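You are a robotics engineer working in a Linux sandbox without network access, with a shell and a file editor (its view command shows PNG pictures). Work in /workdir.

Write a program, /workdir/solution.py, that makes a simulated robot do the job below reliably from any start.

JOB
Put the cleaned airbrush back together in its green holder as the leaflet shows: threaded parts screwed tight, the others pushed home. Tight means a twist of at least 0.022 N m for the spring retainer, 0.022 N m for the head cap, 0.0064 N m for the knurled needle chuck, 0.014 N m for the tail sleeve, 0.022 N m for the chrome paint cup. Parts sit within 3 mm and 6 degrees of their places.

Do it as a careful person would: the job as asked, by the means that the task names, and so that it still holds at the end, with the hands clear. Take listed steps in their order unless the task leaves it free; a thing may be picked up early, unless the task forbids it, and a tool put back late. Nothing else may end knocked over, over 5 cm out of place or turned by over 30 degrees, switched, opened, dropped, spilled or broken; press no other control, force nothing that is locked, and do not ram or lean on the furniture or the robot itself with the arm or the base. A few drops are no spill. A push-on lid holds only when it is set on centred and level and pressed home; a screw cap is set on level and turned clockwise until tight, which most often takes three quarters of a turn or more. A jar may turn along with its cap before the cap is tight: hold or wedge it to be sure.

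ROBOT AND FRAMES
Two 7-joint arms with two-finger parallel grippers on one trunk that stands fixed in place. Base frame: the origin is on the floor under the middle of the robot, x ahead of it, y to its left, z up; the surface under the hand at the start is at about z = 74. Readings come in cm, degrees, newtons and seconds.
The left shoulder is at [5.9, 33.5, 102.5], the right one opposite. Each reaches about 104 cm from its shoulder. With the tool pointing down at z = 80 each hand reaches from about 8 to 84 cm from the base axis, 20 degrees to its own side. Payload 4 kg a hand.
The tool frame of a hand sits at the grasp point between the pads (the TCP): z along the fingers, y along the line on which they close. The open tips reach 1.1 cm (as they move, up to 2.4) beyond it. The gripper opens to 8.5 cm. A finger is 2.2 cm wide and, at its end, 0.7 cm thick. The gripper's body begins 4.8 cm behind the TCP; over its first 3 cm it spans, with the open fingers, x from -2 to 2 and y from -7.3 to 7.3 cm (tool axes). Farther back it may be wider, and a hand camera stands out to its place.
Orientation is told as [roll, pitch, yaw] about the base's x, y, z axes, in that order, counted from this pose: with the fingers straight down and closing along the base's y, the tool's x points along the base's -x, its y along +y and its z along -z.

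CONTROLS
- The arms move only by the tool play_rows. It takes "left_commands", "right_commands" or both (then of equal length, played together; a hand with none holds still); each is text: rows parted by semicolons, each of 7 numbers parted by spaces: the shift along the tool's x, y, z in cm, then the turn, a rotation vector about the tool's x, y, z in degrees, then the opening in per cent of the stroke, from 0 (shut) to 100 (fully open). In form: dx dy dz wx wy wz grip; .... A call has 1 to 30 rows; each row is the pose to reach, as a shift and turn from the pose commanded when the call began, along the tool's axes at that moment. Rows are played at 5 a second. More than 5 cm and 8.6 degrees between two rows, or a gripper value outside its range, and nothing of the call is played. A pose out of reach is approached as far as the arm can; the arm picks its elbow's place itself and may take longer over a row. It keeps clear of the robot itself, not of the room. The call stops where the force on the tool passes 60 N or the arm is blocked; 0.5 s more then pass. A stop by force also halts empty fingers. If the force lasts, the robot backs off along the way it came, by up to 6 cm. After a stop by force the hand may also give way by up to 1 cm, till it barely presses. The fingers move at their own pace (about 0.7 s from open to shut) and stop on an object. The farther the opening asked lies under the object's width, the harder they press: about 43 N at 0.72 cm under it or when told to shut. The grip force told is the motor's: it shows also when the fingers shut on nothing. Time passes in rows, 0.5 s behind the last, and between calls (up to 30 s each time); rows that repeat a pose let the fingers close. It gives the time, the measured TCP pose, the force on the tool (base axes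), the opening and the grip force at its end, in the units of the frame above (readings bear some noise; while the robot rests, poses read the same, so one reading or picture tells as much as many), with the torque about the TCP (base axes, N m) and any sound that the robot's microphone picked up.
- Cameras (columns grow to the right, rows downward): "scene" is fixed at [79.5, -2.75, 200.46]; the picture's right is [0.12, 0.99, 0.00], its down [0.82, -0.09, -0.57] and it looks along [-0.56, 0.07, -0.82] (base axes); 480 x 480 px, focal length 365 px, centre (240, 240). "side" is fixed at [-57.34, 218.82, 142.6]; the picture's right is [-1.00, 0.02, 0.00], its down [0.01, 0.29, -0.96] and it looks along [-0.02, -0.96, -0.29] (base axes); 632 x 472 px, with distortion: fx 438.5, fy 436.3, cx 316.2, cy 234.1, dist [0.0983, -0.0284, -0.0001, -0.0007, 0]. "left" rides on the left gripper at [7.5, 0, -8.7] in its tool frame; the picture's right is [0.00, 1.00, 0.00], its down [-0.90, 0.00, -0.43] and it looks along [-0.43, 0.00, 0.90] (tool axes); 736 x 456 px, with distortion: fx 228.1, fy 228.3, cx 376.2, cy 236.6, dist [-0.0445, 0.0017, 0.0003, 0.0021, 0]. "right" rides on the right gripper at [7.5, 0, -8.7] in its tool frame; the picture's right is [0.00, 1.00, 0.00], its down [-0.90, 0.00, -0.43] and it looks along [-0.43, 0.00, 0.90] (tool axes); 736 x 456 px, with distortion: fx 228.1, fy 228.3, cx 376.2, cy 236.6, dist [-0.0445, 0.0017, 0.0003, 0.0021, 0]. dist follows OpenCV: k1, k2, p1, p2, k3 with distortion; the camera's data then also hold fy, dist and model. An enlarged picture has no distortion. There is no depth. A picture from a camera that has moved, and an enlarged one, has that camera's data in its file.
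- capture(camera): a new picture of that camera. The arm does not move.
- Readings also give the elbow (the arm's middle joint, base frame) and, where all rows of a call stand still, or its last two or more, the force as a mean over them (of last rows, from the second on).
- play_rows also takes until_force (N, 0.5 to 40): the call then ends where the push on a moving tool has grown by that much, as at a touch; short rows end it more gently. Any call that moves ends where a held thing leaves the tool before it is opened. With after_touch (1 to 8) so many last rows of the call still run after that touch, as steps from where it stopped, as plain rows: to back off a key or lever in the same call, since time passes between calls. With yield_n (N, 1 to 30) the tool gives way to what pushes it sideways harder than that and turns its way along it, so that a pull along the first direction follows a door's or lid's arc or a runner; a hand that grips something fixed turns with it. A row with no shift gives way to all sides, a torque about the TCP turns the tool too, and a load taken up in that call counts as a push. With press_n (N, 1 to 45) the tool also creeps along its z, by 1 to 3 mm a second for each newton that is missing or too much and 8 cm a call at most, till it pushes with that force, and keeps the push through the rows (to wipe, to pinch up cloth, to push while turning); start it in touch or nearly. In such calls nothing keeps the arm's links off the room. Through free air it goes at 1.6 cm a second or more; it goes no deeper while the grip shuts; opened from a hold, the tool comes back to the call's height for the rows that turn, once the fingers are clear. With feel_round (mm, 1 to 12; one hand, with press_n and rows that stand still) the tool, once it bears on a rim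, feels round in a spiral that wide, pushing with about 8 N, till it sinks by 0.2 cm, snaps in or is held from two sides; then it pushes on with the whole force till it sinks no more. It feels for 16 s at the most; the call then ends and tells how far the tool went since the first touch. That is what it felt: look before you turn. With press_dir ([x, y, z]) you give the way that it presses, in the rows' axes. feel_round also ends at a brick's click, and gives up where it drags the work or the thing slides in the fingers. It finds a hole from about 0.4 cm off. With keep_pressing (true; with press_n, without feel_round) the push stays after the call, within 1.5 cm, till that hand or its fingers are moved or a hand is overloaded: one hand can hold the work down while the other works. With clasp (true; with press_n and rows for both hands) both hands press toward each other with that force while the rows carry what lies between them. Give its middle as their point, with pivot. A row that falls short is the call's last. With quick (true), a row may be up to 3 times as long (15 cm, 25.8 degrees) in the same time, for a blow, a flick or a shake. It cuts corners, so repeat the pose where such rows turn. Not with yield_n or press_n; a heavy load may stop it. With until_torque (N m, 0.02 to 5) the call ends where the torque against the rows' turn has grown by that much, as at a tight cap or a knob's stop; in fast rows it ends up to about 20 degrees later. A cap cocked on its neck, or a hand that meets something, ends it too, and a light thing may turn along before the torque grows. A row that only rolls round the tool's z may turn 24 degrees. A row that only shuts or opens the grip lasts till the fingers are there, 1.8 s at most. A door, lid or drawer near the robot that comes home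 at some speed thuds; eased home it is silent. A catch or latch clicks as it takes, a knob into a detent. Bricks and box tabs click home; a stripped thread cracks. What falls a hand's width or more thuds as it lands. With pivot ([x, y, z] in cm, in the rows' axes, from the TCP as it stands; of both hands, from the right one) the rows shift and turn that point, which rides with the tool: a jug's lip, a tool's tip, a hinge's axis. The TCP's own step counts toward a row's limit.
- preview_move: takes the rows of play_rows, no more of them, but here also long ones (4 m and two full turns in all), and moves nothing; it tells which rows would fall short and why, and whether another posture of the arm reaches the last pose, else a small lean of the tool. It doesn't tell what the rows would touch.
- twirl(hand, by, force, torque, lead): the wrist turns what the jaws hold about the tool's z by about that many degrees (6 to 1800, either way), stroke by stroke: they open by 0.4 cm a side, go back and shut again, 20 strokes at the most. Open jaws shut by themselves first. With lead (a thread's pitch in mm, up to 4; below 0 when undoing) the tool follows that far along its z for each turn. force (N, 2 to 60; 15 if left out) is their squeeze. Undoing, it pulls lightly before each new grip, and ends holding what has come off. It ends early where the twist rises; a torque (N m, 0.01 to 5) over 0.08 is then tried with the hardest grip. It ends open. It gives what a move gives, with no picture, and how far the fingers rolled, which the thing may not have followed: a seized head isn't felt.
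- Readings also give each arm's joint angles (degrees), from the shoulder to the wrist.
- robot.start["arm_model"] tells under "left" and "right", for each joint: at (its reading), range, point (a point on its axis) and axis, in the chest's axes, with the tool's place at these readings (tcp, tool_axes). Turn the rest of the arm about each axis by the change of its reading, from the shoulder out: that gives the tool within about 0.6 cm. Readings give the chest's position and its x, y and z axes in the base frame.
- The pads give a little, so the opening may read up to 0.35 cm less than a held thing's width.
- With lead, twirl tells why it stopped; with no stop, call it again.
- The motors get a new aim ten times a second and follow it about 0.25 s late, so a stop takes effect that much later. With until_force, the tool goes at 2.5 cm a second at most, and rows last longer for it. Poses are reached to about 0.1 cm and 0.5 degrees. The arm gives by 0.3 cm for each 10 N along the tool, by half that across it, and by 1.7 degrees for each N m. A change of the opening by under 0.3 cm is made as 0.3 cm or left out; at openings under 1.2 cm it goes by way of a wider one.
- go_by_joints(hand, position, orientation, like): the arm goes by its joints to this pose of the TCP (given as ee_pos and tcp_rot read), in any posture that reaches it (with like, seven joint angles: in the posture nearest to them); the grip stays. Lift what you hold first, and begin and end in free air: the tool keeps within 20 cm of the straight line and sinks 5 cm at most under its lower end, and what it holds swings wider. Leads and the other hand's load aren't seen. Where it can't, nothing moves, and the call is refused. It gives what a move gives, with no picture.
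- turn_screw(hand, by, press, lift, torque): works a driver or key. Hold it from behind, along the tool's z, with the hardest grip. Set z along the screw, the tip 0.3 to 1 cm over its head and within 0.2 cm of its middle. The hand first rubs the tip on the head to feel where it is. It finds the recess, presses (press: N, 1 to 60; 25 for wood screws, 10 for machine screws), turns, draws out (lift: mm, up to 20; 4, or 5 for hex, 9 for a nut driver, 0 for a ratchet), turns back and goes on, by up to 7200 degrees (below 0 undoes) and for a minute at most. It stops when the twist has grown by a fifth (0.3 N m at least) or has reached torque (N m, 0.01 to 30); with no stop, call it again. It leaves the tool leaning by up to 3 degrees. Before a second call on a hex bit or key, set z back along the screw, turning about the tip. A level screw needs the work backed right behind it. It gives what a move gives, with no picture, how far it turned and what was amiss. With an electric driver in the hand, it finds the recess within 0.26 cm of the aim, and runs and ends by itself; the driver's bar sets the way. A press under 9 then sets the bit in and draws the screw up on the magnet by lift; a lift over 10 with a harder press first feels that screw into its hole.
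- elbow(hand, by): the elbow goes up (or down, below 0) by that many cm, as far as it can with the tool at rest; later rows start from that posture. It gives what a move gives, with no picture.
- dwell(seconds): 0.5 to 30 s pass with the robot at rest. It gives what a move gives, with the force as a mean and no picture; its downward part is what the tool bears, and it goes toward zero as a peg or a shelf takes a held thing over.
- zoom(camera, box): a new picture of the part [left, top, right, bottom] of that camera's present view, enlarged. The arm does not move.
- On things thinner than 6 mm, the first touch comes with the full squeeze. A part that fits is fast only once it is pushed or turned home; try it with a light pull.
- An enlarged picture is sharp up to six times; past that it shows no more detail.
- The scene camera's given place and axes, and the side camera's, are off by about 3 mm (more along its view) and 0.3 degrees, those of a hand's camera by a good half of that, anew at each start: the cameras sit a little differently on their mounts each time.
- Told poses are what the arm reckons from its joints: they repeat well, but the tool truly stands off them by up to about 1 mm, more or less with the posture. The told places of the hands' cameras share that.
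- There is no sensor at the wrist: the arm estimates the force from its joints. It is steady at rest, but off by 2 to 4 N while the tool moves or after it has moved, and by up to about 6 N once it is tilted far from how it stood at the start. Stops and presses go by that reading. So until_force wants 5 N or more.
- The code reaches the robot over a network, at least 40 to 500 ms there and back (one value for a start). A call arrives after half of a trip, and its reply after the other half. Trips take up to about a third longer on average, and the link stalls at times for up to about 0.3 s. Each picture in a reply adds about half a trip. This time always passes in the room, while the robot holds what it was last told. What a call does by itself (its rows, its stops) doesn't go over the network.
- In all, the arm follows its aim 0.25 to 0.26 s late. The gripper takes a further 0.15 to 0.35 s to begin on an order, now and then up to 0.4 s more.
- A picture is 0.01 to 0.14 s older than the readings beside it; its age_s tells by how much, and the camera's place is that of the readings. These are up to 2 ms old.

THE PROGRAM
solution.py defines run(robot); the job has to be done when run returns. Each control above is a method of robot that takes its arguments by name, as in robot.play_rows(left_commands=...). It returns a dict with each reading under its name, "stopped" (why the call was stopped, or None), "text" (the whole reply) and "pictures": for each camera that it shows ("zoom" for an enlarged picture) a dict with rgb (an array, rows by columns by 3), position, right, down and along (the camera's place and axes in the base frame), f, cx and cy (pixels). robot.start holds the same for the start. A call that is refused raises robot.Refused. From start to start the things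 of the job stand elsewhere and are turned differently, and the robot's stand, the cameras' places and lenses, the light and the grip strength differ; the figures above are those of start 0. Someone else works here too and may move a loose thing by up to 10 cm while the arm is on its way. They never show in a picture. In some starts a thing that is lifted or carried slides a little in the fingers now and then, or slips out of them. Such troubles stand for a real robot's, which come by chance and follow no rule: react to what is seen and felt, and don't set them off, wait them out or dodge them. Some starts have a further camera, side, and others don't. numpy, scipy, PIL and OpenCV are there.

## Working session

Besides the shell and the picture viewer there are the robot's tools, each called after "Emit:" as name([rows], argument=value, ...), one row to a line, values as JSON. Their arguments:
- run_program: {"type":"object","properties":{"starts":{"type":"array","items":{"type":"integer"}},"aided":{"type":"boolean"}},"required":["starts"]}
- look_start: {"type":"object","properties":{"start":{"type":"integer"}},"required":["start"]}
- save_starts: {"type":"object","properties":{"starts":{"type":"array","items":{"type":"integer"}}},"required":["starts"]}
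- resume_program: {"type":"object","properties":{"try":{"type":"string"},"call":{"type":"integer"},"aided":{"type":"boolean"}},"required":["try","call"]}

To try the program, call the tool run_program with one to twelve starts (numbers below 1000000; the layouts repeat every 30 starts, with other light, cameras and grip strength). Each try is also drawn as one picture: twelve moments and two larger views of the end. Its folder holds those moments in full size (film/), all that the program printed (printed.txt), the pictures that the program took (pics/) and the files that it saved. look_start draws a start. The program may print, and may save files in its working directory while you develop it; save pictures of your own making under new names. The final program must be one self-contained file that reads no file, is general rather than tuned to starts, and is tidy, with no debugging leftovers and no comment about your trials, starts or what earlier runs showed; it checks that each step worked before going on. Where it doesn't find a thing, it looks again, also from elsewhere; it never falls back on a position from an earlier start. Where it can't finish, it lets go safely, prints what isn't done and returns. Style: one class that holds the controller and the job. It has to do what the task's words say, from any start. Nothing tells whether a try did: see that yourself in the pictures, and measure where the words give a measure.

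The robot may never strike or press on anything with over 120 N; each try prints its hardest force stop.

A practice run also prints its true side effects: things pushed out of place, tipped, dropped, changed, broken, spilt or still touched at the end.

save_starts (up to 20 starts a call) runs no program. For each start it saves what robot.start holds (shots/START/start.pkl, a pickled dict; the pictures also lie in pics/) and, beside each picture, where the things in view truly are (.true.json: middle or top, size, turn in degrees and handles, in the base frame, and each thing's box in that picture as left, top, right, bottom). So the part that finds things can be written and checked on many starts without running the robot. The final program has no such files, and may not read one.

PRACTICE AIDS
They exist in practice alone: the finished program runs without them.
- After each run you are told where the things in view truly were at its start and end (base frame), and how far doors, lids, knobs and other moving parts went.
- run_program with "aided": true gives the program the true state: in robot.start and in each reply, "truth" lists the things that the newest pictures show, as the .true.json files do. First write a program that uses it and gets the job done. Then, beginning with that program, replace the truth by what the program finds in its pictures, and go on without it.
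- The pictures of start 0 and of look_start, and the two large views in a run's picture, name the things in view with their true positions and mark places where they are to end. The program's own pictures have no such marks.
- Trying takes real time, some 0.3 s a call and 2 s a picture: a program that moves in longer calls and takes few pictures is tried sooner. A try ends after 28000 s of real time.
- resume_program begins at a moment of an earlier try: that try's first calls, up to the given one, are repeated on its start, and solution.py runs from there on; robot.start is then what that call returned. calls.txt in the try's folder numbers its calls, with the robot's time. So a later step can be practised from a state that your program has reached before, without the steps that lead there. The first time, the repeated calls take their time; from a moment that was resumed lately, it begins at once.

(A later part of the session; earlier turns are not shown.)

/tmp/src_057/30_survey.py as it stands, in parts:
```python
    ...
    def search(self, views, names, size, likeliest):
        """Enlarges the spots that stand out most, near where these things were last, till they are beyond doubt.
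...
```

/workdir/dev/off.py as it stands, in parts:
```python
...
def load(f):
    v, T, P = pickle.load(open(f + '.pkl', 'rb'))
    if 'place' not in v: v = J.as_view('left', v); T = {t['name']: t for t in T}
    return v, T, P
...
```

View /workdir/runs/058_start8/film.png

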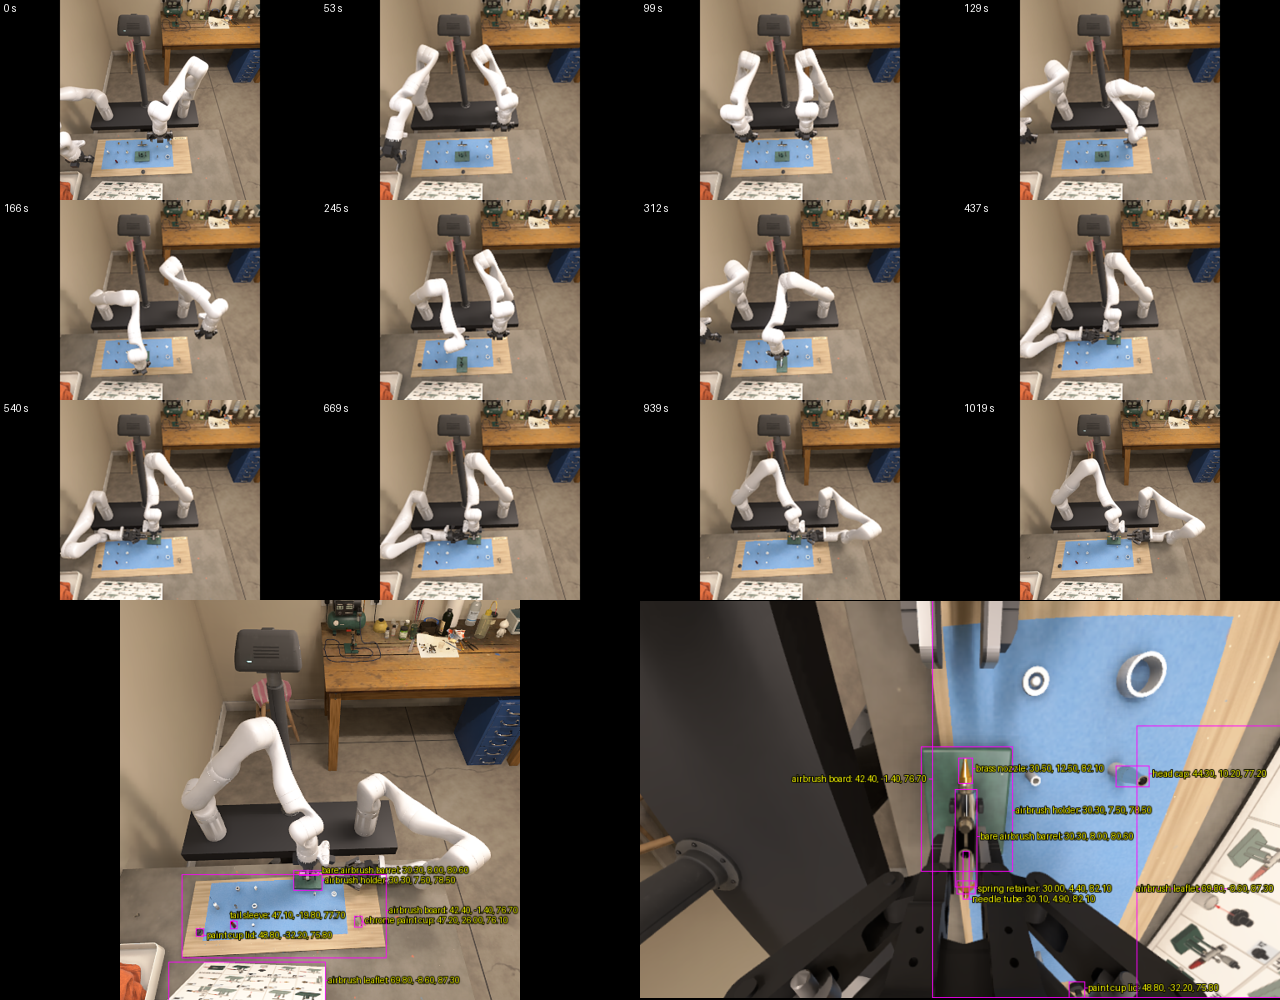

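```bash
cd /workdir; cat > dev/bs.py <<'E'
import re,sys,glob,numpy as np,pickle
ST={"trigger":(-9.5,-11.5),"tube":(-2.5,-11.5),"spring":(4.5,-11.5),"retainer":(-9.5,-18.5),"chuck":(-2.5,-18.5),"tail":(4.5,-18.5),"needle":(-2.5,-25.4),"nozzle":(-6,11.5),"cap":(2,11.5)}
for r in sys.argv[1:]:
  for f in sorted(glob.glob(f'runs/{r}_start*/log.txt')):
    L=open(f).read().split('\n'); out=[]; seen=set()
    st=sorted(glob.glob(f[:-7]+'state_*.pkl'),key=lambda x:int(x.split('_')[-1][:-4])); B=pickle.load(open(st[1],'rb'))['board']; base=None
    for i,l in enumerate(L):
        m=re.search(r'locate (\w+)',l)
        if m and m[1] in ST and m[1] not in seen:
            for k in L[i+1:i+4]:
                q=re.search(r'true \[([^]]*)\] y(\S+)',k)
                if q:
                    p=np.array(eval(q[1]))[:2]-(B[0]+B[1]@[*ST[m[1]],0])[:2]; base=p if base is None else base; seen.add(m[1]); out.append('%s %.1f,%.1f'%(m[1][:4],*(p-base))); break
    print(f.split('/')[1],' | '.join(out))
E
python3 dev/bs.py 057 058
```

```text
057_start0 trig 0.0,0.0 | tube 0.0,-0.0 | spri 0.0,-0.0 | reta -0.0,0.1 | nozz 0.1,1.0 | cap 0.1,0.9 | need -0.2,0.9 | chuc -0.1,0.9 | tail -0.1,0.9
057_start11 trig 0.0,0.0 | tube 0.0,0.0 | spri 0.0,-0.0 | reta -0.1,-0.0 | nozz 0.0,0.1 | cap 0.1,-0.1 | need -0.0,-0.1 | chuc -0.1,0.0 | tail -0.1,-0.0
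057_start14 trig 0.0,0.0 | tube 0.0,0.0 | spri 0.0,0.0 | reta 0.0,-0.0 | nozz 0.0,0.7 | cap 0.0,0.6 | need -0.2,0.6 | chuc -0.1,0.6 | tail -0.1,0.6
057_start15 trig 0.0,0.0 | tube 0.0,-0.0 | spri 0.0,-0.0 | reta -0.0,0.1 | nozz 0.0,0.1 | cap 0.0,-0.1 | need -0.0,-0.1 | chuc 0.1,-0.1 | tail 0.1,-0.0
057_start17 trig 0.0,0.0 | tube 0.0,-0.0 | spri 0.0,0.1 | reta -0.0,0.1 | nozz 0.1,0.6 | cap 0.1,0.6 | need -0.1,0.6 | chuc -0.0,0.6
057_start19 trig 0.0,0.0 | tube 0.0,0.0 | spri 0.0,0.0 | reta -0.1,-0.0 | nozz 0.0,0.0 | cap 0.0,0.0 | need -0.1,0.0 | chuc -0.1,0.0 | tail -0.1,0.0
057_start2 trig 0.0,0.0 | tube 0.0,-0.0 | spri 0.0,0.0 | reta 0.1,-0.0 | nozz 0.2,1.1
057_start3 trig 0.0,0.0 | tube 0.0,-0.0 | spri 0.0,-0.0 | reta -0.0,-0.0 | nozz 0.0,-0.0 | cap 0.0,-0.1 | need -0.0,-0.1 | chuc -0.0,-0.0
057_start4 trig 0.0,0.0 | tube 0.0,-0.0 | spri 0.0,-0.0 | reta -0.0,0.1 | nozz 0.1,0.1 | cap 0.2,0.1 | need -0.0,-0.1
057_start6 trig 0.0,0.0 | tube 0.0,0.0 | spri 0.0,0.1 | reta -0.1,0.1 | nozz 0.1,0.1 | cap 0.1,-0.0 | need -0.1,0.0 | chuc -0.1,0.0 | tail -0.1,0.1
057_start8 trig 0.0,0.0 | tube 0.0,-0.0 | spri 0.0,-0.0 | reta -0.0,0.1 | nozz 0.1,0.2 | cap 0.1,0.1 | need -0.0,0.1 | chuc -0.0,0.1 | tail -0.0,0.1
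057_start9 trig 0.0,0.0 | tube 0.0,-0.0 | spri 0.0,-0.0 | reta -0.0,0.1 | nozz 0.0,0.1 | cap 0.0,-0.0 | need -0.0,-0.0 | chuc -0.0,0.2
058_start0 tube 0.0,0.0 | nozz 0.4,0.1
058_start10 nozz 0.0,0.0
058_start14 nozz 0.0,0.0
058_start15 tube 0.0,0.0 | nozz 0.6,0.1
058_start17 nozz 0.0,0.0
058_start2 nozz 0.0,0.0
058_start3 tube 0.0,0.0 | spri 0.5,0.2 | reta 0.6,0.0 | nozz 0.3,0.1
058_start4 tube 0.0,0.0 | nozz 0.2,0.1
058_start6 nozz 0.0,0.0 | cap 0.0,-0.1
058_start7 nozz 0.0,0.0
058_start8 tube 0.0,0.0 | spri 0.5,0.2 | reta 0.6,0.0 | nozz 0.3,0.1
058_start9 nozz 0.0,0.0 | cap 0.0,-0.1
```

```bash
cd /workdir; python3 dev/bs.py 055 056 | grep tube; sed -n '195,206p;231,237p' runs/058_start8/calls.txt | cut -c1-260; grep -n "leant\|touch" runs/058_start8/calls.txt | head -5 | cut -c1-200
```

```text
055_start0 nozz 0.0,0.0 | cap 0.0,0.0 | tube 0.0,0.0 | spri 0.0,0.0
055_start1 nozz 0.0,0.0 | tube -0.3,-0.2
055_start13 nozz 0.0,0.0 | tube -0.1,-0.1 | need 0.6,-0.2
055_start16 trig 0.0,0.0 | tube 0.0,0.1 | spri 0.0,0.1 | reta 0.1,-0.0
055_start2 trig 0.0,0.0 | tube 0.0,-0.0 | spri 0.0,0.0 | reta 0.1,-0.0 | need -0.1,-0.0
056_start1 nozz 0.0,0.0 | tube -0.1,-0.0 | need 1.1,0.1 | chuc 0.9,0.1
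056_start13 nozz 0.0,0.0 | tube 0.0,-0.1 | need -0.1,-0.1 | chuc 0.0,-0.1
056_start18 nozz 0.0,0.0 | tube 0.0,-0.1 | chuc 0.8,0.1
195 422.1 s go_by_joints
196 423.7 s play_rows
197 425.5 s play_rows
198 427.6 s play_rows
199 427.7 s zoom
200 427.9 s zoom
201 430.7 s play_rows
202 430.8 s zoom
203 430.9 s zoom
204 431.9 s zoom
205 437.2 s play_rows
206 438.6 s play_rows
231 482.5 s play_rows
232 482.6 s zoom
233 483.8 s play_rows
234 485.2 s play_rows
235 487.0 s play_rows
236 490.0 s go_by_joints
237 491.9 s go_by_joints
```

```bash
cd /workdir; for s in 0 11 19 8 6 14; do echo "== $s"; awk '/enter left nozzle/{f=1} /fit_part cap/{f=0} f' runs/057_start$s/log.txt | grep -vE "fit[0-9]+ |== state|creep left" | cut -c1-150 | head -14; done
```

```text
== 0
  #999 enter left nozzle
    #1006 slide_in left nozzle 0.3
        #1009 -> push 5.1 short 0.65 [31.09 11.91 82.1 ] dF [-0.3  5.1  0.9] w 0.71
      #1010 >> the left tool went since the first touch: [-0.02, -0.39, 0.14]
  #1010 push_home left nozzle 18
      #1012 -> push 10.1 short 0.42 [31.01 11.45 82.19] dF [ 1.2 10.  -1.8] w 0.69
      #1014 -> push 12.7 short 0.36 [31.04 11.36 82.23] dF [-0.3 12.8 -2.6] w 0.69
      #1018 -> push 16.5 short 0.26 [31.   11.17 82.25] dF [ 0.4 16.5 -0.2] w 0.69
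      #1021 -> push 19.8 short 0.17 [31.02 10.98 82.23] dF [-2.2 20.1 -0.2] w 0.69
    #1022 >> heard: snap
  #1025 measure_short left nozzle
    #1026 -> short 0.03 [30.89  9.11 82.07] t90.0 h84.7 true [30.9, 9.1, 82.1] y-5 t92 barrel [30.43  4.15 82.07] true [30.5, 4.6, 80.7] y-113 t91
#1027 set_up
  #1027 move_holder
== 11
  #466 enter left nozzle
    #468 slide_in left nozzle 0.3
        #472 -> push 5.5 short 0.53 [39.79 13.37 82.13] dF [-0.5  5.6  0.7] w 0.67
      #473 >> the left tool went since the first touch: [-0.05, -0.21, -0.02]
        #474 -> push 8.3 short 0.43 [39.78 13.18 82.11] dF [-2.   8.5  3.6] w 0.67
  #474 push_home left nozzle 18
      #475 -> push 10.2 short 0.42 [39.76 13.15 82.12] dF [-1.1 10.3  3.9] w 0.67
      #478 -> push 12.3 short 0.35 [39.73 13.05 82.11] dF [-0.5 12.4  3.5] w 0.67
      #480 -> push 15.8 short 0.24 [39.77 12.9  82.11] dF [-1.8 16.   3.3] w 0.67
      #483 -> push 18.5 short 0.14 [39.74 12.75 82.11] dF [-1.  18.7  5.5] w 0.67
    #484 >> heard: snap
  #487 measure_short left nozzle
    #488 -> short 0.06 [39.48 10.84 82.08] t90.0 h84.7 true [39.4, 10.9, 82.0] y-6 t93 barrel [39.02  5.85 82.08] true [39.0, 6.4, 80.6] y19 t90
#489 set_up
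== 19
  #451 enter left nozzle
    #457 slide_in left nozzle 0.3
        #461 -> push 6.2 short 0.56 [34.29 18.01 82.02] dF [0.9 6.2 0.1] w 0.68
      #462 >> the left tool went since the first touch: [-0.1, -0.31, 0.04]
        #462 -> push 8.2 short 0.38 [34.2  17.69 82.06] dF [0.1 8.2 0.2] w 0.68
  #462 push_home left nozzle 18
      #464 -> push 9.9 short 0.38 [34.22 17.67 82.07] dF [0.1 9.9 0.3] w 0.68
      #467 -> push 13.2 short 0.26 [34.19 17.51 82.05] dF [ 2.4 13.1  1.4] w 0.68
      #470 -> push 16.0 short 0.15 [34.2  17.35 82.05] dF [ 1.4 16.   1.8] w 0.68
    #471 >> heard: snap
  #474 measure_short left nozzle
    #475 -> short 0.01 [34.25 15.43 82.01] t90.0 h87.5 true [34.2, 15.3, 82.1] y-1 t91 barrel [34.03 10.47 82.01] true [34.0, 10.8, 80.7] y-94 t91
#476 set_up
  #476 move_holder
== 8
  #597 enter left nozzle
    #599 slide_in left nozzle 0.3
        #603 -> push 6.1 short 0.50 [30.62 14.65 82.2 ] dF [-1.1  6.3  0.2] w 0.68
      #604 >> the left tool went since the first touch: [-0.08, -0.34, -0.05]
        #604 -> push 7.7 short 0.31 [30.54 14.3  82.14] dF [-0.6  7.8 -0.3] w 0.68
  #604 push_home left nozzle 18
      #605 -> push 12.9 short 0.32 [30.54 14.29 82.12] dF [-1.2 13.   2.7] w 0.68
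      #607 -> push 13.1 short 0.24 [30.58 14.19 82.13] dF [-1.1 13.2  3.6] w 0.68
      #609 -> push 17.1 short 0.18 [30.62 14.07 82.12] dF [-2.6 17.4  3.9] w 0.68
      #612 -> push 19.1 short 0.05 [30.6  13.88 82.12] dF [-2.6 19.4  6.1] w 0.68
    #613 >> heard: snap
  #616 measure_short left nozzle
    #617 -> short 0.02 [30.49 12.06 82.06] t90.0 h85.2 true [30.5, 12.0, 82.0] y-5 t92 barrel [30.08  7.11 82.06] true [30.1, 7.5, 80.6] y175 t90
#618 set_up
== 6
  #490 enter left nozzle
    #492 slide_in left nozzle 0.3
        #496 -> push 5.6 short 0.50 [38.35 22.11 82.18] dF [0.2 5.6 3.8] w 0.68
      #497 >> the left tool went since the first touch: [0.01, -0.3, -0.1]
        #497 -> push 7.9 short 0.32 [38.37 21.81 82.06] dF [0.  7.9 1.1] w 0.68
  #497 push_home left nozzle 18
      #498 -> push 10.0 short 0.33 [38.36 21.79 82.05] dF [-4.2 10.2  3.8] w 0.68
      #500 -> push 12.8 short 0.31 [38.34 21.75 82.04] dF [-2.8 13.   3.6] w 0.68
      #505 -> push 17.1 short 0.25 [38.35 21.56 82.03] dF [ 0.3 17.1  4.2] w 0.68
      #508 -> push 19.3 short 0.02 [38.38 21.26 81.97] dF [-3.8 19.6  2.8] w 0.68
  #512 measure_short left nozzle
    #513 TROUBLE the nozzle isn't on the barrel ['measure_short']
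    #513  l [38.44, 23.45, 82.01] F [-1.7 -0.4 -2.4] w 1.79 0 [18.9, 89.6, 105.5] [-39.  75.  -9. 106. 130. -82.  -5.]
    #513  r [38.02, 14.71, 83.78] F [-1.6 -5.   4.1] w 1.27 38 [0.1, -0.7, -93.2] [  77.   52.   41.   75.  146.  -66. -126.]
== 14
  #674 enter left nozzle
    #677 slide_in left nozzle 0.3
        #680 -> push 5.4 short 0.61 [29.47 16.8  81.87] dF [-0.5  5.4  0.9] w 0.68
      #681 >> the left tool went since the first touch: [0.03, -0.18, -0.02]
        #682 -> push 11.2 short 0.47 [29.52 16.61 81.85] dF [-3.8 11.3  3.9] w 0.68
    #684 slide_in left nozzle 0.3
        #688 -> push 6.3 short 0.57 [29.56 16.71 81.82] dF [-5.6  6.4  2.4] w 0.68
    #690 slide_in left nozzle 0.3
        #693 -> push 5.2 short 0.60 [29.71 16.74 81.67] dF [-1.1  5.3  1. ] w 0.68
    #695 slide_in left nozzle 0.3
        #699 -> push 7.5 short 0.57 [29.59 16.71 81.65] dF [-0.1  7.5 -0.6] w 0.68
    #701 slide_in left nozzle 0.3
        #705 -> push 6.0 short 0.55 [29.51 16.69 81.73] dF [ 0.1  6.  -0.4] w 0.68
    #707 slide_in left nozzle 0.3
```

```bash
cd /workdir; for s in 11 19 8 6; do echo "== $s"; awk '/enter right needle/{f=1} /fit_part cup/{f=0} f' runs/057_start$s/log.txt | grep -E "heard|-> short|TROUBLE|fit_part|grip_again|push_home|screw_tight|-> push" | grep -v "== state" | cut -c1-175 | head -44; done
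```

```text
== 11
        #653 -> push 0.4 short 4.15 [38.26 -1.83 82.14] dF [ 1.3 -0.5 -1.2] w 0.12
  #653 push_home right needle 18
      #653 -> push 0.4 short 4.15 [38.26 -1.83 82.14] dF [ 1.3 -0.5 -1.2] w 0.12
  #655 grip_again right needle
      #663 >> heard: snap
      #665 -> push 7.3 short 0.38 [38.25 -2.16 82.27] dF [ 0.1 -7.3  3.7] w 0.12
  #665 push_home right needle 24
      #666 -> push 9.5 short 0.38 [38.26 -2.15 82.27] dF [-0.3 -9.5  4.1] w 0.12
    #670 -> short 0.34 [38.9   5.17 82.17] t90.0 h265.1 true [38.9, 5.1, 82.1] y-5 t90 barrel [38.96  5.87 82.17] true [39.0, 6.4, 80.6] y-56 t90
#671 fit_part chuck
        #709 >> heard: pop
        #710 -> push 0.3 short 0.17 [38.32 -1.26 82.11] dF [ 0.  -0.3 -1.1] w 0.84
  #710 screw_tight right chuck
      #712 -> push 5.7 short 0.16 [38.34 -1.19 82.12] dF [ 0.1 -5.7 -1. ] w 0.84
    #713 >> heard: snap
    #747 -> short -0.01 [38.55  1.09 82.15] t90.0 h265.1 true [38.6, 1.1, 82.1] y175 t90 barrel [38.96  5.82 82.15] true [39.0, 6.4, 80.6] y76 t90
#748 fit_part tail
        #797 -> push -3.2 short 0.21 [38.34 -1.2  82.23] dF [-0.1  3.2 -0.9] w 1.25
  #797 screw_tight right tail
      #799 -> push 5.4 short 0.22 [38.37 -1.14 82.25] dF [-1.6 -5.2  1.2] w 1.25
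    #834 -> short -0.02 [38.41 -0.54 82.18] t90.0 h265.1 true [38.4, -0.6, 82.1] y175 t90 barrel [38.96  5.81 82.18] true [39.0, 6.4, 80.6] y92 t90
== 19
        #635 -> push 0.8 short 3.98 [33.71  2.62 82.15] dF [ 0.9 -0.9 -0.6] w 0.13
  #635 push_home right needle 18
      #635 -> push 0.8 short 3.98 [33.71  2.62 82.15] dF [ 0.9 -0.9 -0.6] w 0.13
  #637 grip_again right needle
      #647 >> heard: snap
      #647 -> push 4.0 short 0.33 [33.77  2.31 82.32] dF [ 1.4 -4.1  4.1] w 0.13
  #647 push_home right needle 24
      #649 -> push 11.0 short 0.33 [33.79  2.33 82.32] dF [  0.2 -11.    4.9] w 0.13
    #653 -> short 0.31 [34.03  9.65 82.24] t90.0 h267.8 true [34.0, 9.5, 82.1] y-2 t90 barrel [34.05 10.31 82.24] true [34.1, 10.8, 80.6] y2 t90
#654 fit_part chuck
        #697 >> heard: pop
        #698 -> push 0.3 short 0.13 [33.83  3.18 82.25] dF [-0.5 -0.2 -1.7] w 0.83
  #698 screw_tight right chuck
      #700 -> push 5.7 short 0.14 [33.84  3.24 82.25] dF [-1.1 -5.7 -1.4] w 0.83
    #701 >> heard: snap
    #733 -> short -0.01 [33.87  5.59 82.2 ] t90.0 h267.8 true [33.9, 5.5, 82.1] y178 t90 barrel [34.05 10.33 82.2 ] true [34.1, 10.8, 80.6] y13 t90
#734 fit_part tail
        #778 -> push 1.5 short 0.22 [33.88  3.21 82.06] dF [-0.7 -1.5 -0.5] w 1.25
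  #778 screw_tight right tail
      #780 -> push 6.5 short 0.22 [33.86  3.26 82.08] dF [-1.8 -6.4 -0.9] w 1.25
    #815 -> short -0.05 [33.84  3.97 82.22] t90.0 h267.8 true [33.8, 3.8, 82.1] y178 t90 barrel [34.08 10.32 82.22] true [34.1, 10.8, 80.6] y6 t90
== 8
        #779 -> push 0.9 short 4.15 [29.33 -0.83 81.98] dF [ 0.9 -1.   0.1] w 0.12
  #779 push_home right needle 18
      #779 -> push 0.9 short 4.15 [29.33 -0.83 81.98] dF [ 0.9 -1.   0.1] w 0.12
  #781 grip_again right needle
      #788 >> heard: snap
      #788 -> push 5.3 short 0.33 [29.31 -1.18 82.2 ] dF [-0.3 -5.3  3.3] w 0.12
  #788 push_home right needle 24
      #789 -> push 9.2 short 0.33 [29.32 -1.17 82.21] dF [-0.9 -9.2  3.6] w 0.12
    #793 -> short 0.41 [29.9   6.1  82.16] t90.0 h265.3 true [30.0, 6.2, 82.1] y-5 t90 barrel [29.96  6.85 82.16] true [30.1, 7.5, 80.6] y-14 t90
#794 fit_part chuck
        #842 -> push -0.4 short 0.21 [29.43 -0.23 82.14] dF [ 0.1  0.4 -1.8] w 0.84
  #842 screw_tight right chuck
      #843 -> push 5.6 short 0.21 [29.45 -0.19 82.15] dF [-0.8 -5.5 -1.1] w 0.84
    #878 -> short 0.05 [29.57  2.1  82.1 ] t90.0 h265.3 true [29.7, 2.2, 82.1] y175 t90 barrel [29.96  6.88 82.1 ] true [30.1, 7.5, 80.6] y-3 t90
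  #879 TROUBLE stopped in row 2 (right hand): the arm was blocked (upper arm on something outside); the commanded pose is now the measured one ['fit_part', 'move', 'play']
#883 fit_part chuck
    #918 -> short 0.01 [29.52  2.06 82.16] t90.0 h265.1 true [29.6, 2.1, 82.1] y175 t90 barrel [29.93  6.8  82.16] true [30.1, 7.4, 80.6] y14 t90
  #918 grip_again right chuck
  #925 screw_tight right chuck
      #925 -> push 0.3 short 0.01 [29.38 -0.04 82.19] dF [-0.  -0.3 -0.5] w 0.84
    #934 -> short 0.01 [29.52  2.06 82.16] t90.0 h265.1 true [29.6, 2.1, 82.1] y175 t90 barrel [29.93  6.8  82.16] true [30.1, 7.4, 80.6] y16 t90
#935 fit_part tail
        #978 -> push 1.8 short 0.24 [29.39 -0.23 82.09] dF [-0.7 -1.8  0.8] w 1.24
  #978 screw_tight right tail
      #980 -> push 5.9 short 0.24 [29.4  -0.17 82.08] dF [-1.  -5.9  1.3] w 1.24
  #1014 TROUBLE stopped in row 7 (right hand): the arm was blocked (upper arm on something outside); the commanded pose is now the measured one ['let_go', 'shift', 'move', 'pl
#1018 fit_part tail
    #1051 -> short -0.09 [29.09  0.44 82.11] t90.0 h262.7 true [29.2, 0.5, 82.1] y173 t90 barrel [29.9   6.7  82.11] true [30.1, 7.4, 80.6] y-13 t90
  #1051 grip_again right tail
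  #1057 screw_tight right tail
      #1057 -> push 0.8 short -0.09 [29.1   0.16 82.13] dF [ 0.  -0.8  0.5] w 1.24
    #1066 -> short -0.08 [29.09  0.43 82.11] t90.0 h262.7 true [29.2, 0.5, 82.1] y173 t90 barrel [29.9   6.7  82.11] true [30.1, 7.4, 80.6] y2 t90
== 6
        #1012 -> push 0.2 short 3.49 [37.54  6.79 82.22] dF [-0.2 -0.2  0.9] w 0.13
  #1012 push_home right needle 18
      #1012 -> push 0.2 short 3.49 [37.54  6.79 82.22] dF [-0.2 -0.2  0.9] w 0.13
  #1014 grip_again right needle
      #1025 -> push 1.6 short 0.26 [37.46  6.52 82.39] dF [ 0.8 -1.7 -0.7] w 0.13
  #1025 push_home right needle 24
      #1026 >> heard: snap
      #1028 -> push 9.6 short 0.12 [37.53  6.67 82.35] dF [-0.1 -9.6  2.5] w 0.13
    #1032 -> short 0.32 [37.97 13.79 82.32] t90.0 h266.2 true [38.0, 13.6, 82.1] y-4 t90 barrel [38.02 14.47 82.32] true [38.0, 14.8, 80.6] y12 t90
#1033 fit_part chuck
        #1074 >> heard: pop
        #1075 -> push -3.0 short 0.19 [37.61  7.18 82.31] dF [-1.5  3.2 -0.1] w 0.83
  #1075 screw_tight right chuck
      #1078 -> push 5.8 short 0.18 [37.62  7.23 82.31] dF [-3.  -5.6  0.6] w 0.83
    #1113 -> short 0.01 [37.69  9.71 82.25] t90.0 h266.2 true [37.7, 9.5, 82.1] y176 t90 barrel [38.01 14.46 82.25] true [38.0, 14.8, 80.6] y27 t90
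#1114 fit_part tail
        #1160 -> push 0.7 short 0.21 [37.59  7.23 82.22] dF [ 2.4 -0.8  0.2] w 1.25
  #1160 screw_tight right tail
      #1161 -> push 4.2 short 0.22 [37.62  7.25 82.26] dF [ 1.7 -4.4 -1.2] w 1.25
    #1196 -> short -0.03 [37.57  8.01 82.3 ] t90.0 h266.2 true [37.6, 7.9, 82.1] y176 t90 barrel [37.99 14.37 82.3 ] true [38.0, 14.8, 80.6] y37 t90
```

```bash
cd /workdir; for d in runs/05[5-8]_start*; do awk -v d=$d '/^#[0-9]+ fit_part/{p=$3} /heard/{ sub(/.*heard: /,""); printf "%s%s:%s ", (n++?"":d" "), p, $0} END{if(n)print ""}' $d/log.txt | sed 's/runs.//; s/| [^:]*//g' | cut -c1-330; done | grep -E "pop|crack"; ls runs/057_start6/pics | grep -c true; cat runs/057_start6/pics/$(ls runs/057_start6/pics | grep json | tail -1) | cut -c1-400
```

```text
057_start0 trigger:snap tube:snap retainer:pop nozzle:snap 
057_start11 trigger:snap tube:snap nozzle:snap needle:snap chuck:pop chuck:snap lid:snap 
057_start14 trigger:snap tube:snap needle:snap chuck:pop 
057_start15 trigger:snap tube:snap needle:snap chuck:pop 
057_start17 trigger:snap tube:snap needle:snap chuck:pop 
057_start19 trigger:snap tube:snap nozzle:snap needle:snap chuck:pop chuck:snap lid:snap 
057_start2 trigger:snap tube:snap retainer:pop retainer:thud 
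057_start3 trigger:snap needle:snap chuck:pop : 31.0 : it has come off its thread and is still held 
057_start6 trigger:snap tube:snap cap:thud needle:snap chuck:pop 
0
{"position": [38.43, 22.25, 92.57], "right": [0.9982, -0.0598, -0.0026], "down": [-0.0528, -0.9008, 0.4311], "along": [-0.0281, -0.4302, -0.9023], "f": 1002.5, "cx": 367.9, "cy": 408.3, "age_s": 0.018}
```

```bash
cd /workdir; for s in 11 8 14 15 17 3; do echo "== $s"; awk '/fit_part needle/{f=1} /fit_part tail/{f=0} f' runs/057_start$s/log.txt | grep -E "heard|-> short|in hand|-> push|enter right chuck|creep right chuck|went since" | grep -v "== state" | awk '/heard: snap/{g=1} g' | cut -c1-165 | head -14; done; sed -n '700,715p' runs/057_start11/calls.txt
```

```text
== 11
      #663 >> heard: snap
      #665 -> push 7.3 short 0.38 [38.25 -2.16 82.27] dF [ 0.1 -7.3  3.7] w 0.12
      #666 -> push 9.5 short 0.38 [38.26 -2.15 82.27] dF [-0.3 -9.5  4.1] w 0.12
    #670 -> short 0.34 [38.9   5.17 82.17] t90.0 h265.1 true [38.9, 5.1, 82.1] y-5 t90 barrel [38.96  5.87 82.17] true [39.0, 6.4, 80.6] y-56 t90
      #702 -> in hand [0.01 0.04 2.76] [ 0.  0. -1.] [38.23 -2.91 82.13] t89.9 h265.1 true [38.2, -2.9, 82.1] y175 t90
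  #702 enter right chuck
      #705 creep right chuck 0.3 5
        #709 >> heard: pop
        #710 -> push 0.3 short 0.17 [38.32 -1.26 82.11] dF [ 0.  -0.3 -1.1] w 0.84
    #710 creep right chuck 0.0 4
      #712 -> push 5.7 short 0.16 [38.34 -1.19 82.12] dF [ 0.1 -5.7 -1. ] w 0.84
    #713 >> heard: snap
    #747 -> short -0.01 [38.55  1.09 82.15] t90.0 h265.1 true [38.6, 1.1, 82.1] y175 t90 barrel [38.96  5.82 82.15] true [39.0, 6.4, 80.6] y76 t90
== 8
      #788 >> heard: snap
      #788 -> push 5.3 short 0.33 [29.31 -1.18 82.2 ] dF [-0.3 -5.3  3.3] w 0.12
      #789 -> push 9.2 short 0.33 [29.32 -1.17 82.21] dF [-0.9 -9.2  3.6] w 0.12
    #793 -> short 0.41 [29.9   6.1  82.16] t90.0 h265.3 true [30.0, 6.2, 82.1] y-5 t90 barrel [29.96  6.85 82.16] true [30.1, 7.5, 80.6] y-14 t90
      #830 -> in hand [-0.03 -0.01  2.73] [ 0.  0. -1.] [29.22 -1.86 82.25] t90.0 h265.4 true [29.2, -1.8, 82.2] y175 t90
  #830 enter right chuck
      #837 creep right chuck 0.3 5
        #842 -> push -0.4 short 0.21 [29.43 -0.23 82.14] dF [ 0.1  0.4 -1.8] w 0.84
    #842 creep right chuck 0.0 4
      #843 -> push 5.6 short 0.21 [29.45 -0.19 82.15] dF [-0.8 -5.5 -1.1] w 0.84
    #878 -> short 0.05 [29.57  2.1  82.1 ] t90.0 h265.3 true [29.7, 2.2, 82.1] y175 t90 barrel [29.96  6.88 82.1 ] true [30.1, 7.5, 80.6] y-3 t90
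    #918 -> short 0.01 [29.52  2.06 82.16] t90.0 h265.1 true [29.6, 2.1, 82.1] y175 t90 barrel [29.93  6.8  82.16] true [30.1, 7.4, 80.6] y14 t90
    #925 creep right chuck 0.0 4
      #925 -> push 0.3 short 0.01 [29.38 -0.04 82.19] dF [-0.  -0.3 -0.5] w 0.84
== 14
      #1116 >> heard: snap
      #1117 -> push 5.3 short 0.40 [28.74  0.94 82.14] dF [-1.8 -5.2  0.2] w 0.12
      #1118 -> push 10.2 short 0.40 [28.78  0.95 82.14] dF [ -3.  -10.1   0.8] w 0.12
    #1122 -> short 0.33 [29.1   8.31 82.11] t90.0 h267.3 true [29.1, 8.1, 82.1] y-3 t90 barrel [29.13  8.99 82.11] true [29.1, 9.3, 80.6] y161 t90
      #1154 -> in hand [0.12 0.09 2.7 ] [ 0.  0. -1.] [28.76  0.11 82.17] t89.9 h267.4 true [28.7, 0.1, 82.2] y177 t90
  #1154 enter right chuck
      #1158 creep right chuck 0.3 5
        #1162 >> heard: pop
        #1163 -> push 10.0 short 0.65 [28.76  1.44 81.99] dF [-2.9 -9.9 -0.2] w 0.85
      #1164 creep right chuck 0.3 7.5
        #1164 -> push 0.1 short 0.22 [28.78  1.82 82.02] dF [-0.9 -0.1 -0.5] w 0.85
    #1164 creep right chuck 0.0 4
      #1166 -> push 5.5 short 0.22 [28.79  1.87 81.96] dF [-0.1 -5.5 -0.8] w 0.85
    #1201 -> short 0.02 [28.93  4.12 82.13] t90.0 h267.3 true [28.9, 4.0, 82.1] y177 t90 barrel [29.15  8.89 82.13] true [29.1, 9.3, 80.6] y30 t90
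== 15
      #1194 >> heard: snap
      #1194 -> push 1.7 short 0.33 [35.1   5.18 82.22] dF [-0.5 -1.7  0.8] w 0.11
      #1198 -> push 9.5 short 0.34 [35.11  5.2  82.22] dF [-0.4 -9.5  2.7] w 0.11
    #1202 -> short 0.27 [35.68 12.6  82.18] t90.0 h265.7 true [35.6, 12.3, 82.1] y-4 t90 barrel [35.72 13.22 82.18] true [35.7, 13.5, 80.6] y52 t90
      #1234 -> in hand [0.04 0.13 2.79] [ 0.  0. -1.] [35.17  4.46 82.22] t89.9 h265.8 true [35.1, 4.3, 82.3] y176 t90
  #1234 enter right chuck
      #1240 creep right chuck 0.3 5
        #1246 >> heard: pop
        #1249 -> push 9.2 short 0.56 [35.06  5.71 82.12] dF [ 0.7 -9.3 -1.3] w 0.85
      #1250 creep right chuck 0.3 7.5
        #1250 -> push 8.0 short 0.57 [35.05  5.72 82.12] dF [-0.4 -8.  -1.4] w 0.85
      #1251 creep right chuck 0.3 7.5
        #1251 -> push 7.6 short 0.56 [35.07  5.73 82.12] dF [ 0.4 -7.6 -0.2] w 0.85
      #1252 creep right chuck 0.3 7.5
== 17
      #1084 >> heard: snap
      #1085 -> push 9.1 short 0.06 [39.68  5.7  82.26] dF [-2.3 -8.9  2. ] w 0.11
    #1089 -> short 0.36 [40.22 12.72 82.24] t90.0 h264.9 true [40.4, 12.8, 82.1] y-5 t90 barrel [40.28 13.42 82.24] true [40.4, 14.0, 80.6] y-12 t90
      #1121 -> in hand [-0.05  0.01  2.95] [ 0.  0. -1.] [39.5   4.82 82.16] t90.0 h265.0 true [39.5, 4.7, 82.1] y176 t91
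  #1121 enter right chuck
      #1128 creep right chuck 0.3 5
        #1139 >> heard: pop
== 3
      #1326 >> heard: snap
      #1326 -> push 4.5 short 0.34 [29.53 10.37 82.3 ] dF [-0.3 -4.5  3.3] w 0.12
      #1328 -> push 10.4 short 0.32 [29.58 10.4  82.35] dF [ -2.1 -10.3   5.5] w 0.12
    #1332 -> short 0.69 [30.06 17.3  82.14] t90.0 h265.7 true [30.1, 17.6, 82.1] y-4 t90 barrel [30.14 18.34 82.14] true [30.2, 18.9, 80.6] y-109 t90
      #1364 -> in hand [0.03 0.02 2.68] [ 0.  0. -1.] [29.51  9.51 82.18] t89.8 h265.6 true [29.5, 9.6, 82.1] y176 t90
  #1364 enter right chuck
      #1371 creep right chuck 0.3 5
        #1376 -> push 1.0 short 0.25 [29.54 11.23 82.11] dF [-1.  -0.9  2. ] w 0.84
    #1376 creep right chuck 0.0 4
      #1378 -> push 1.4 short -0.01 [29.54 11.5  82.09] dF [-0.9 -1.4  1.5] w 0.84
    #1381 >> heard: pop | fingers rolled: 31.0 | stopped: it has come off its thread and is still held
700 1674.1 s play_rows
701 1675.5 s play_rows
702 1677.4 s play_rows
703 1679.2 s play_rows
704 1681.0 s play_rows
705 1682.8 s play_rows
706 1687.2 s play_rows
707 1688.7 s play_rows
708 1690.3 s play_rows
709 1691.7 s play_rows
710 1693.2 s play_rows
711 1695.0 s play_rows
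712 1703.1 s twirl
713 1705.8 s play_rows
714 1714.3 s twirl
715 1717.3 s play_rows
```

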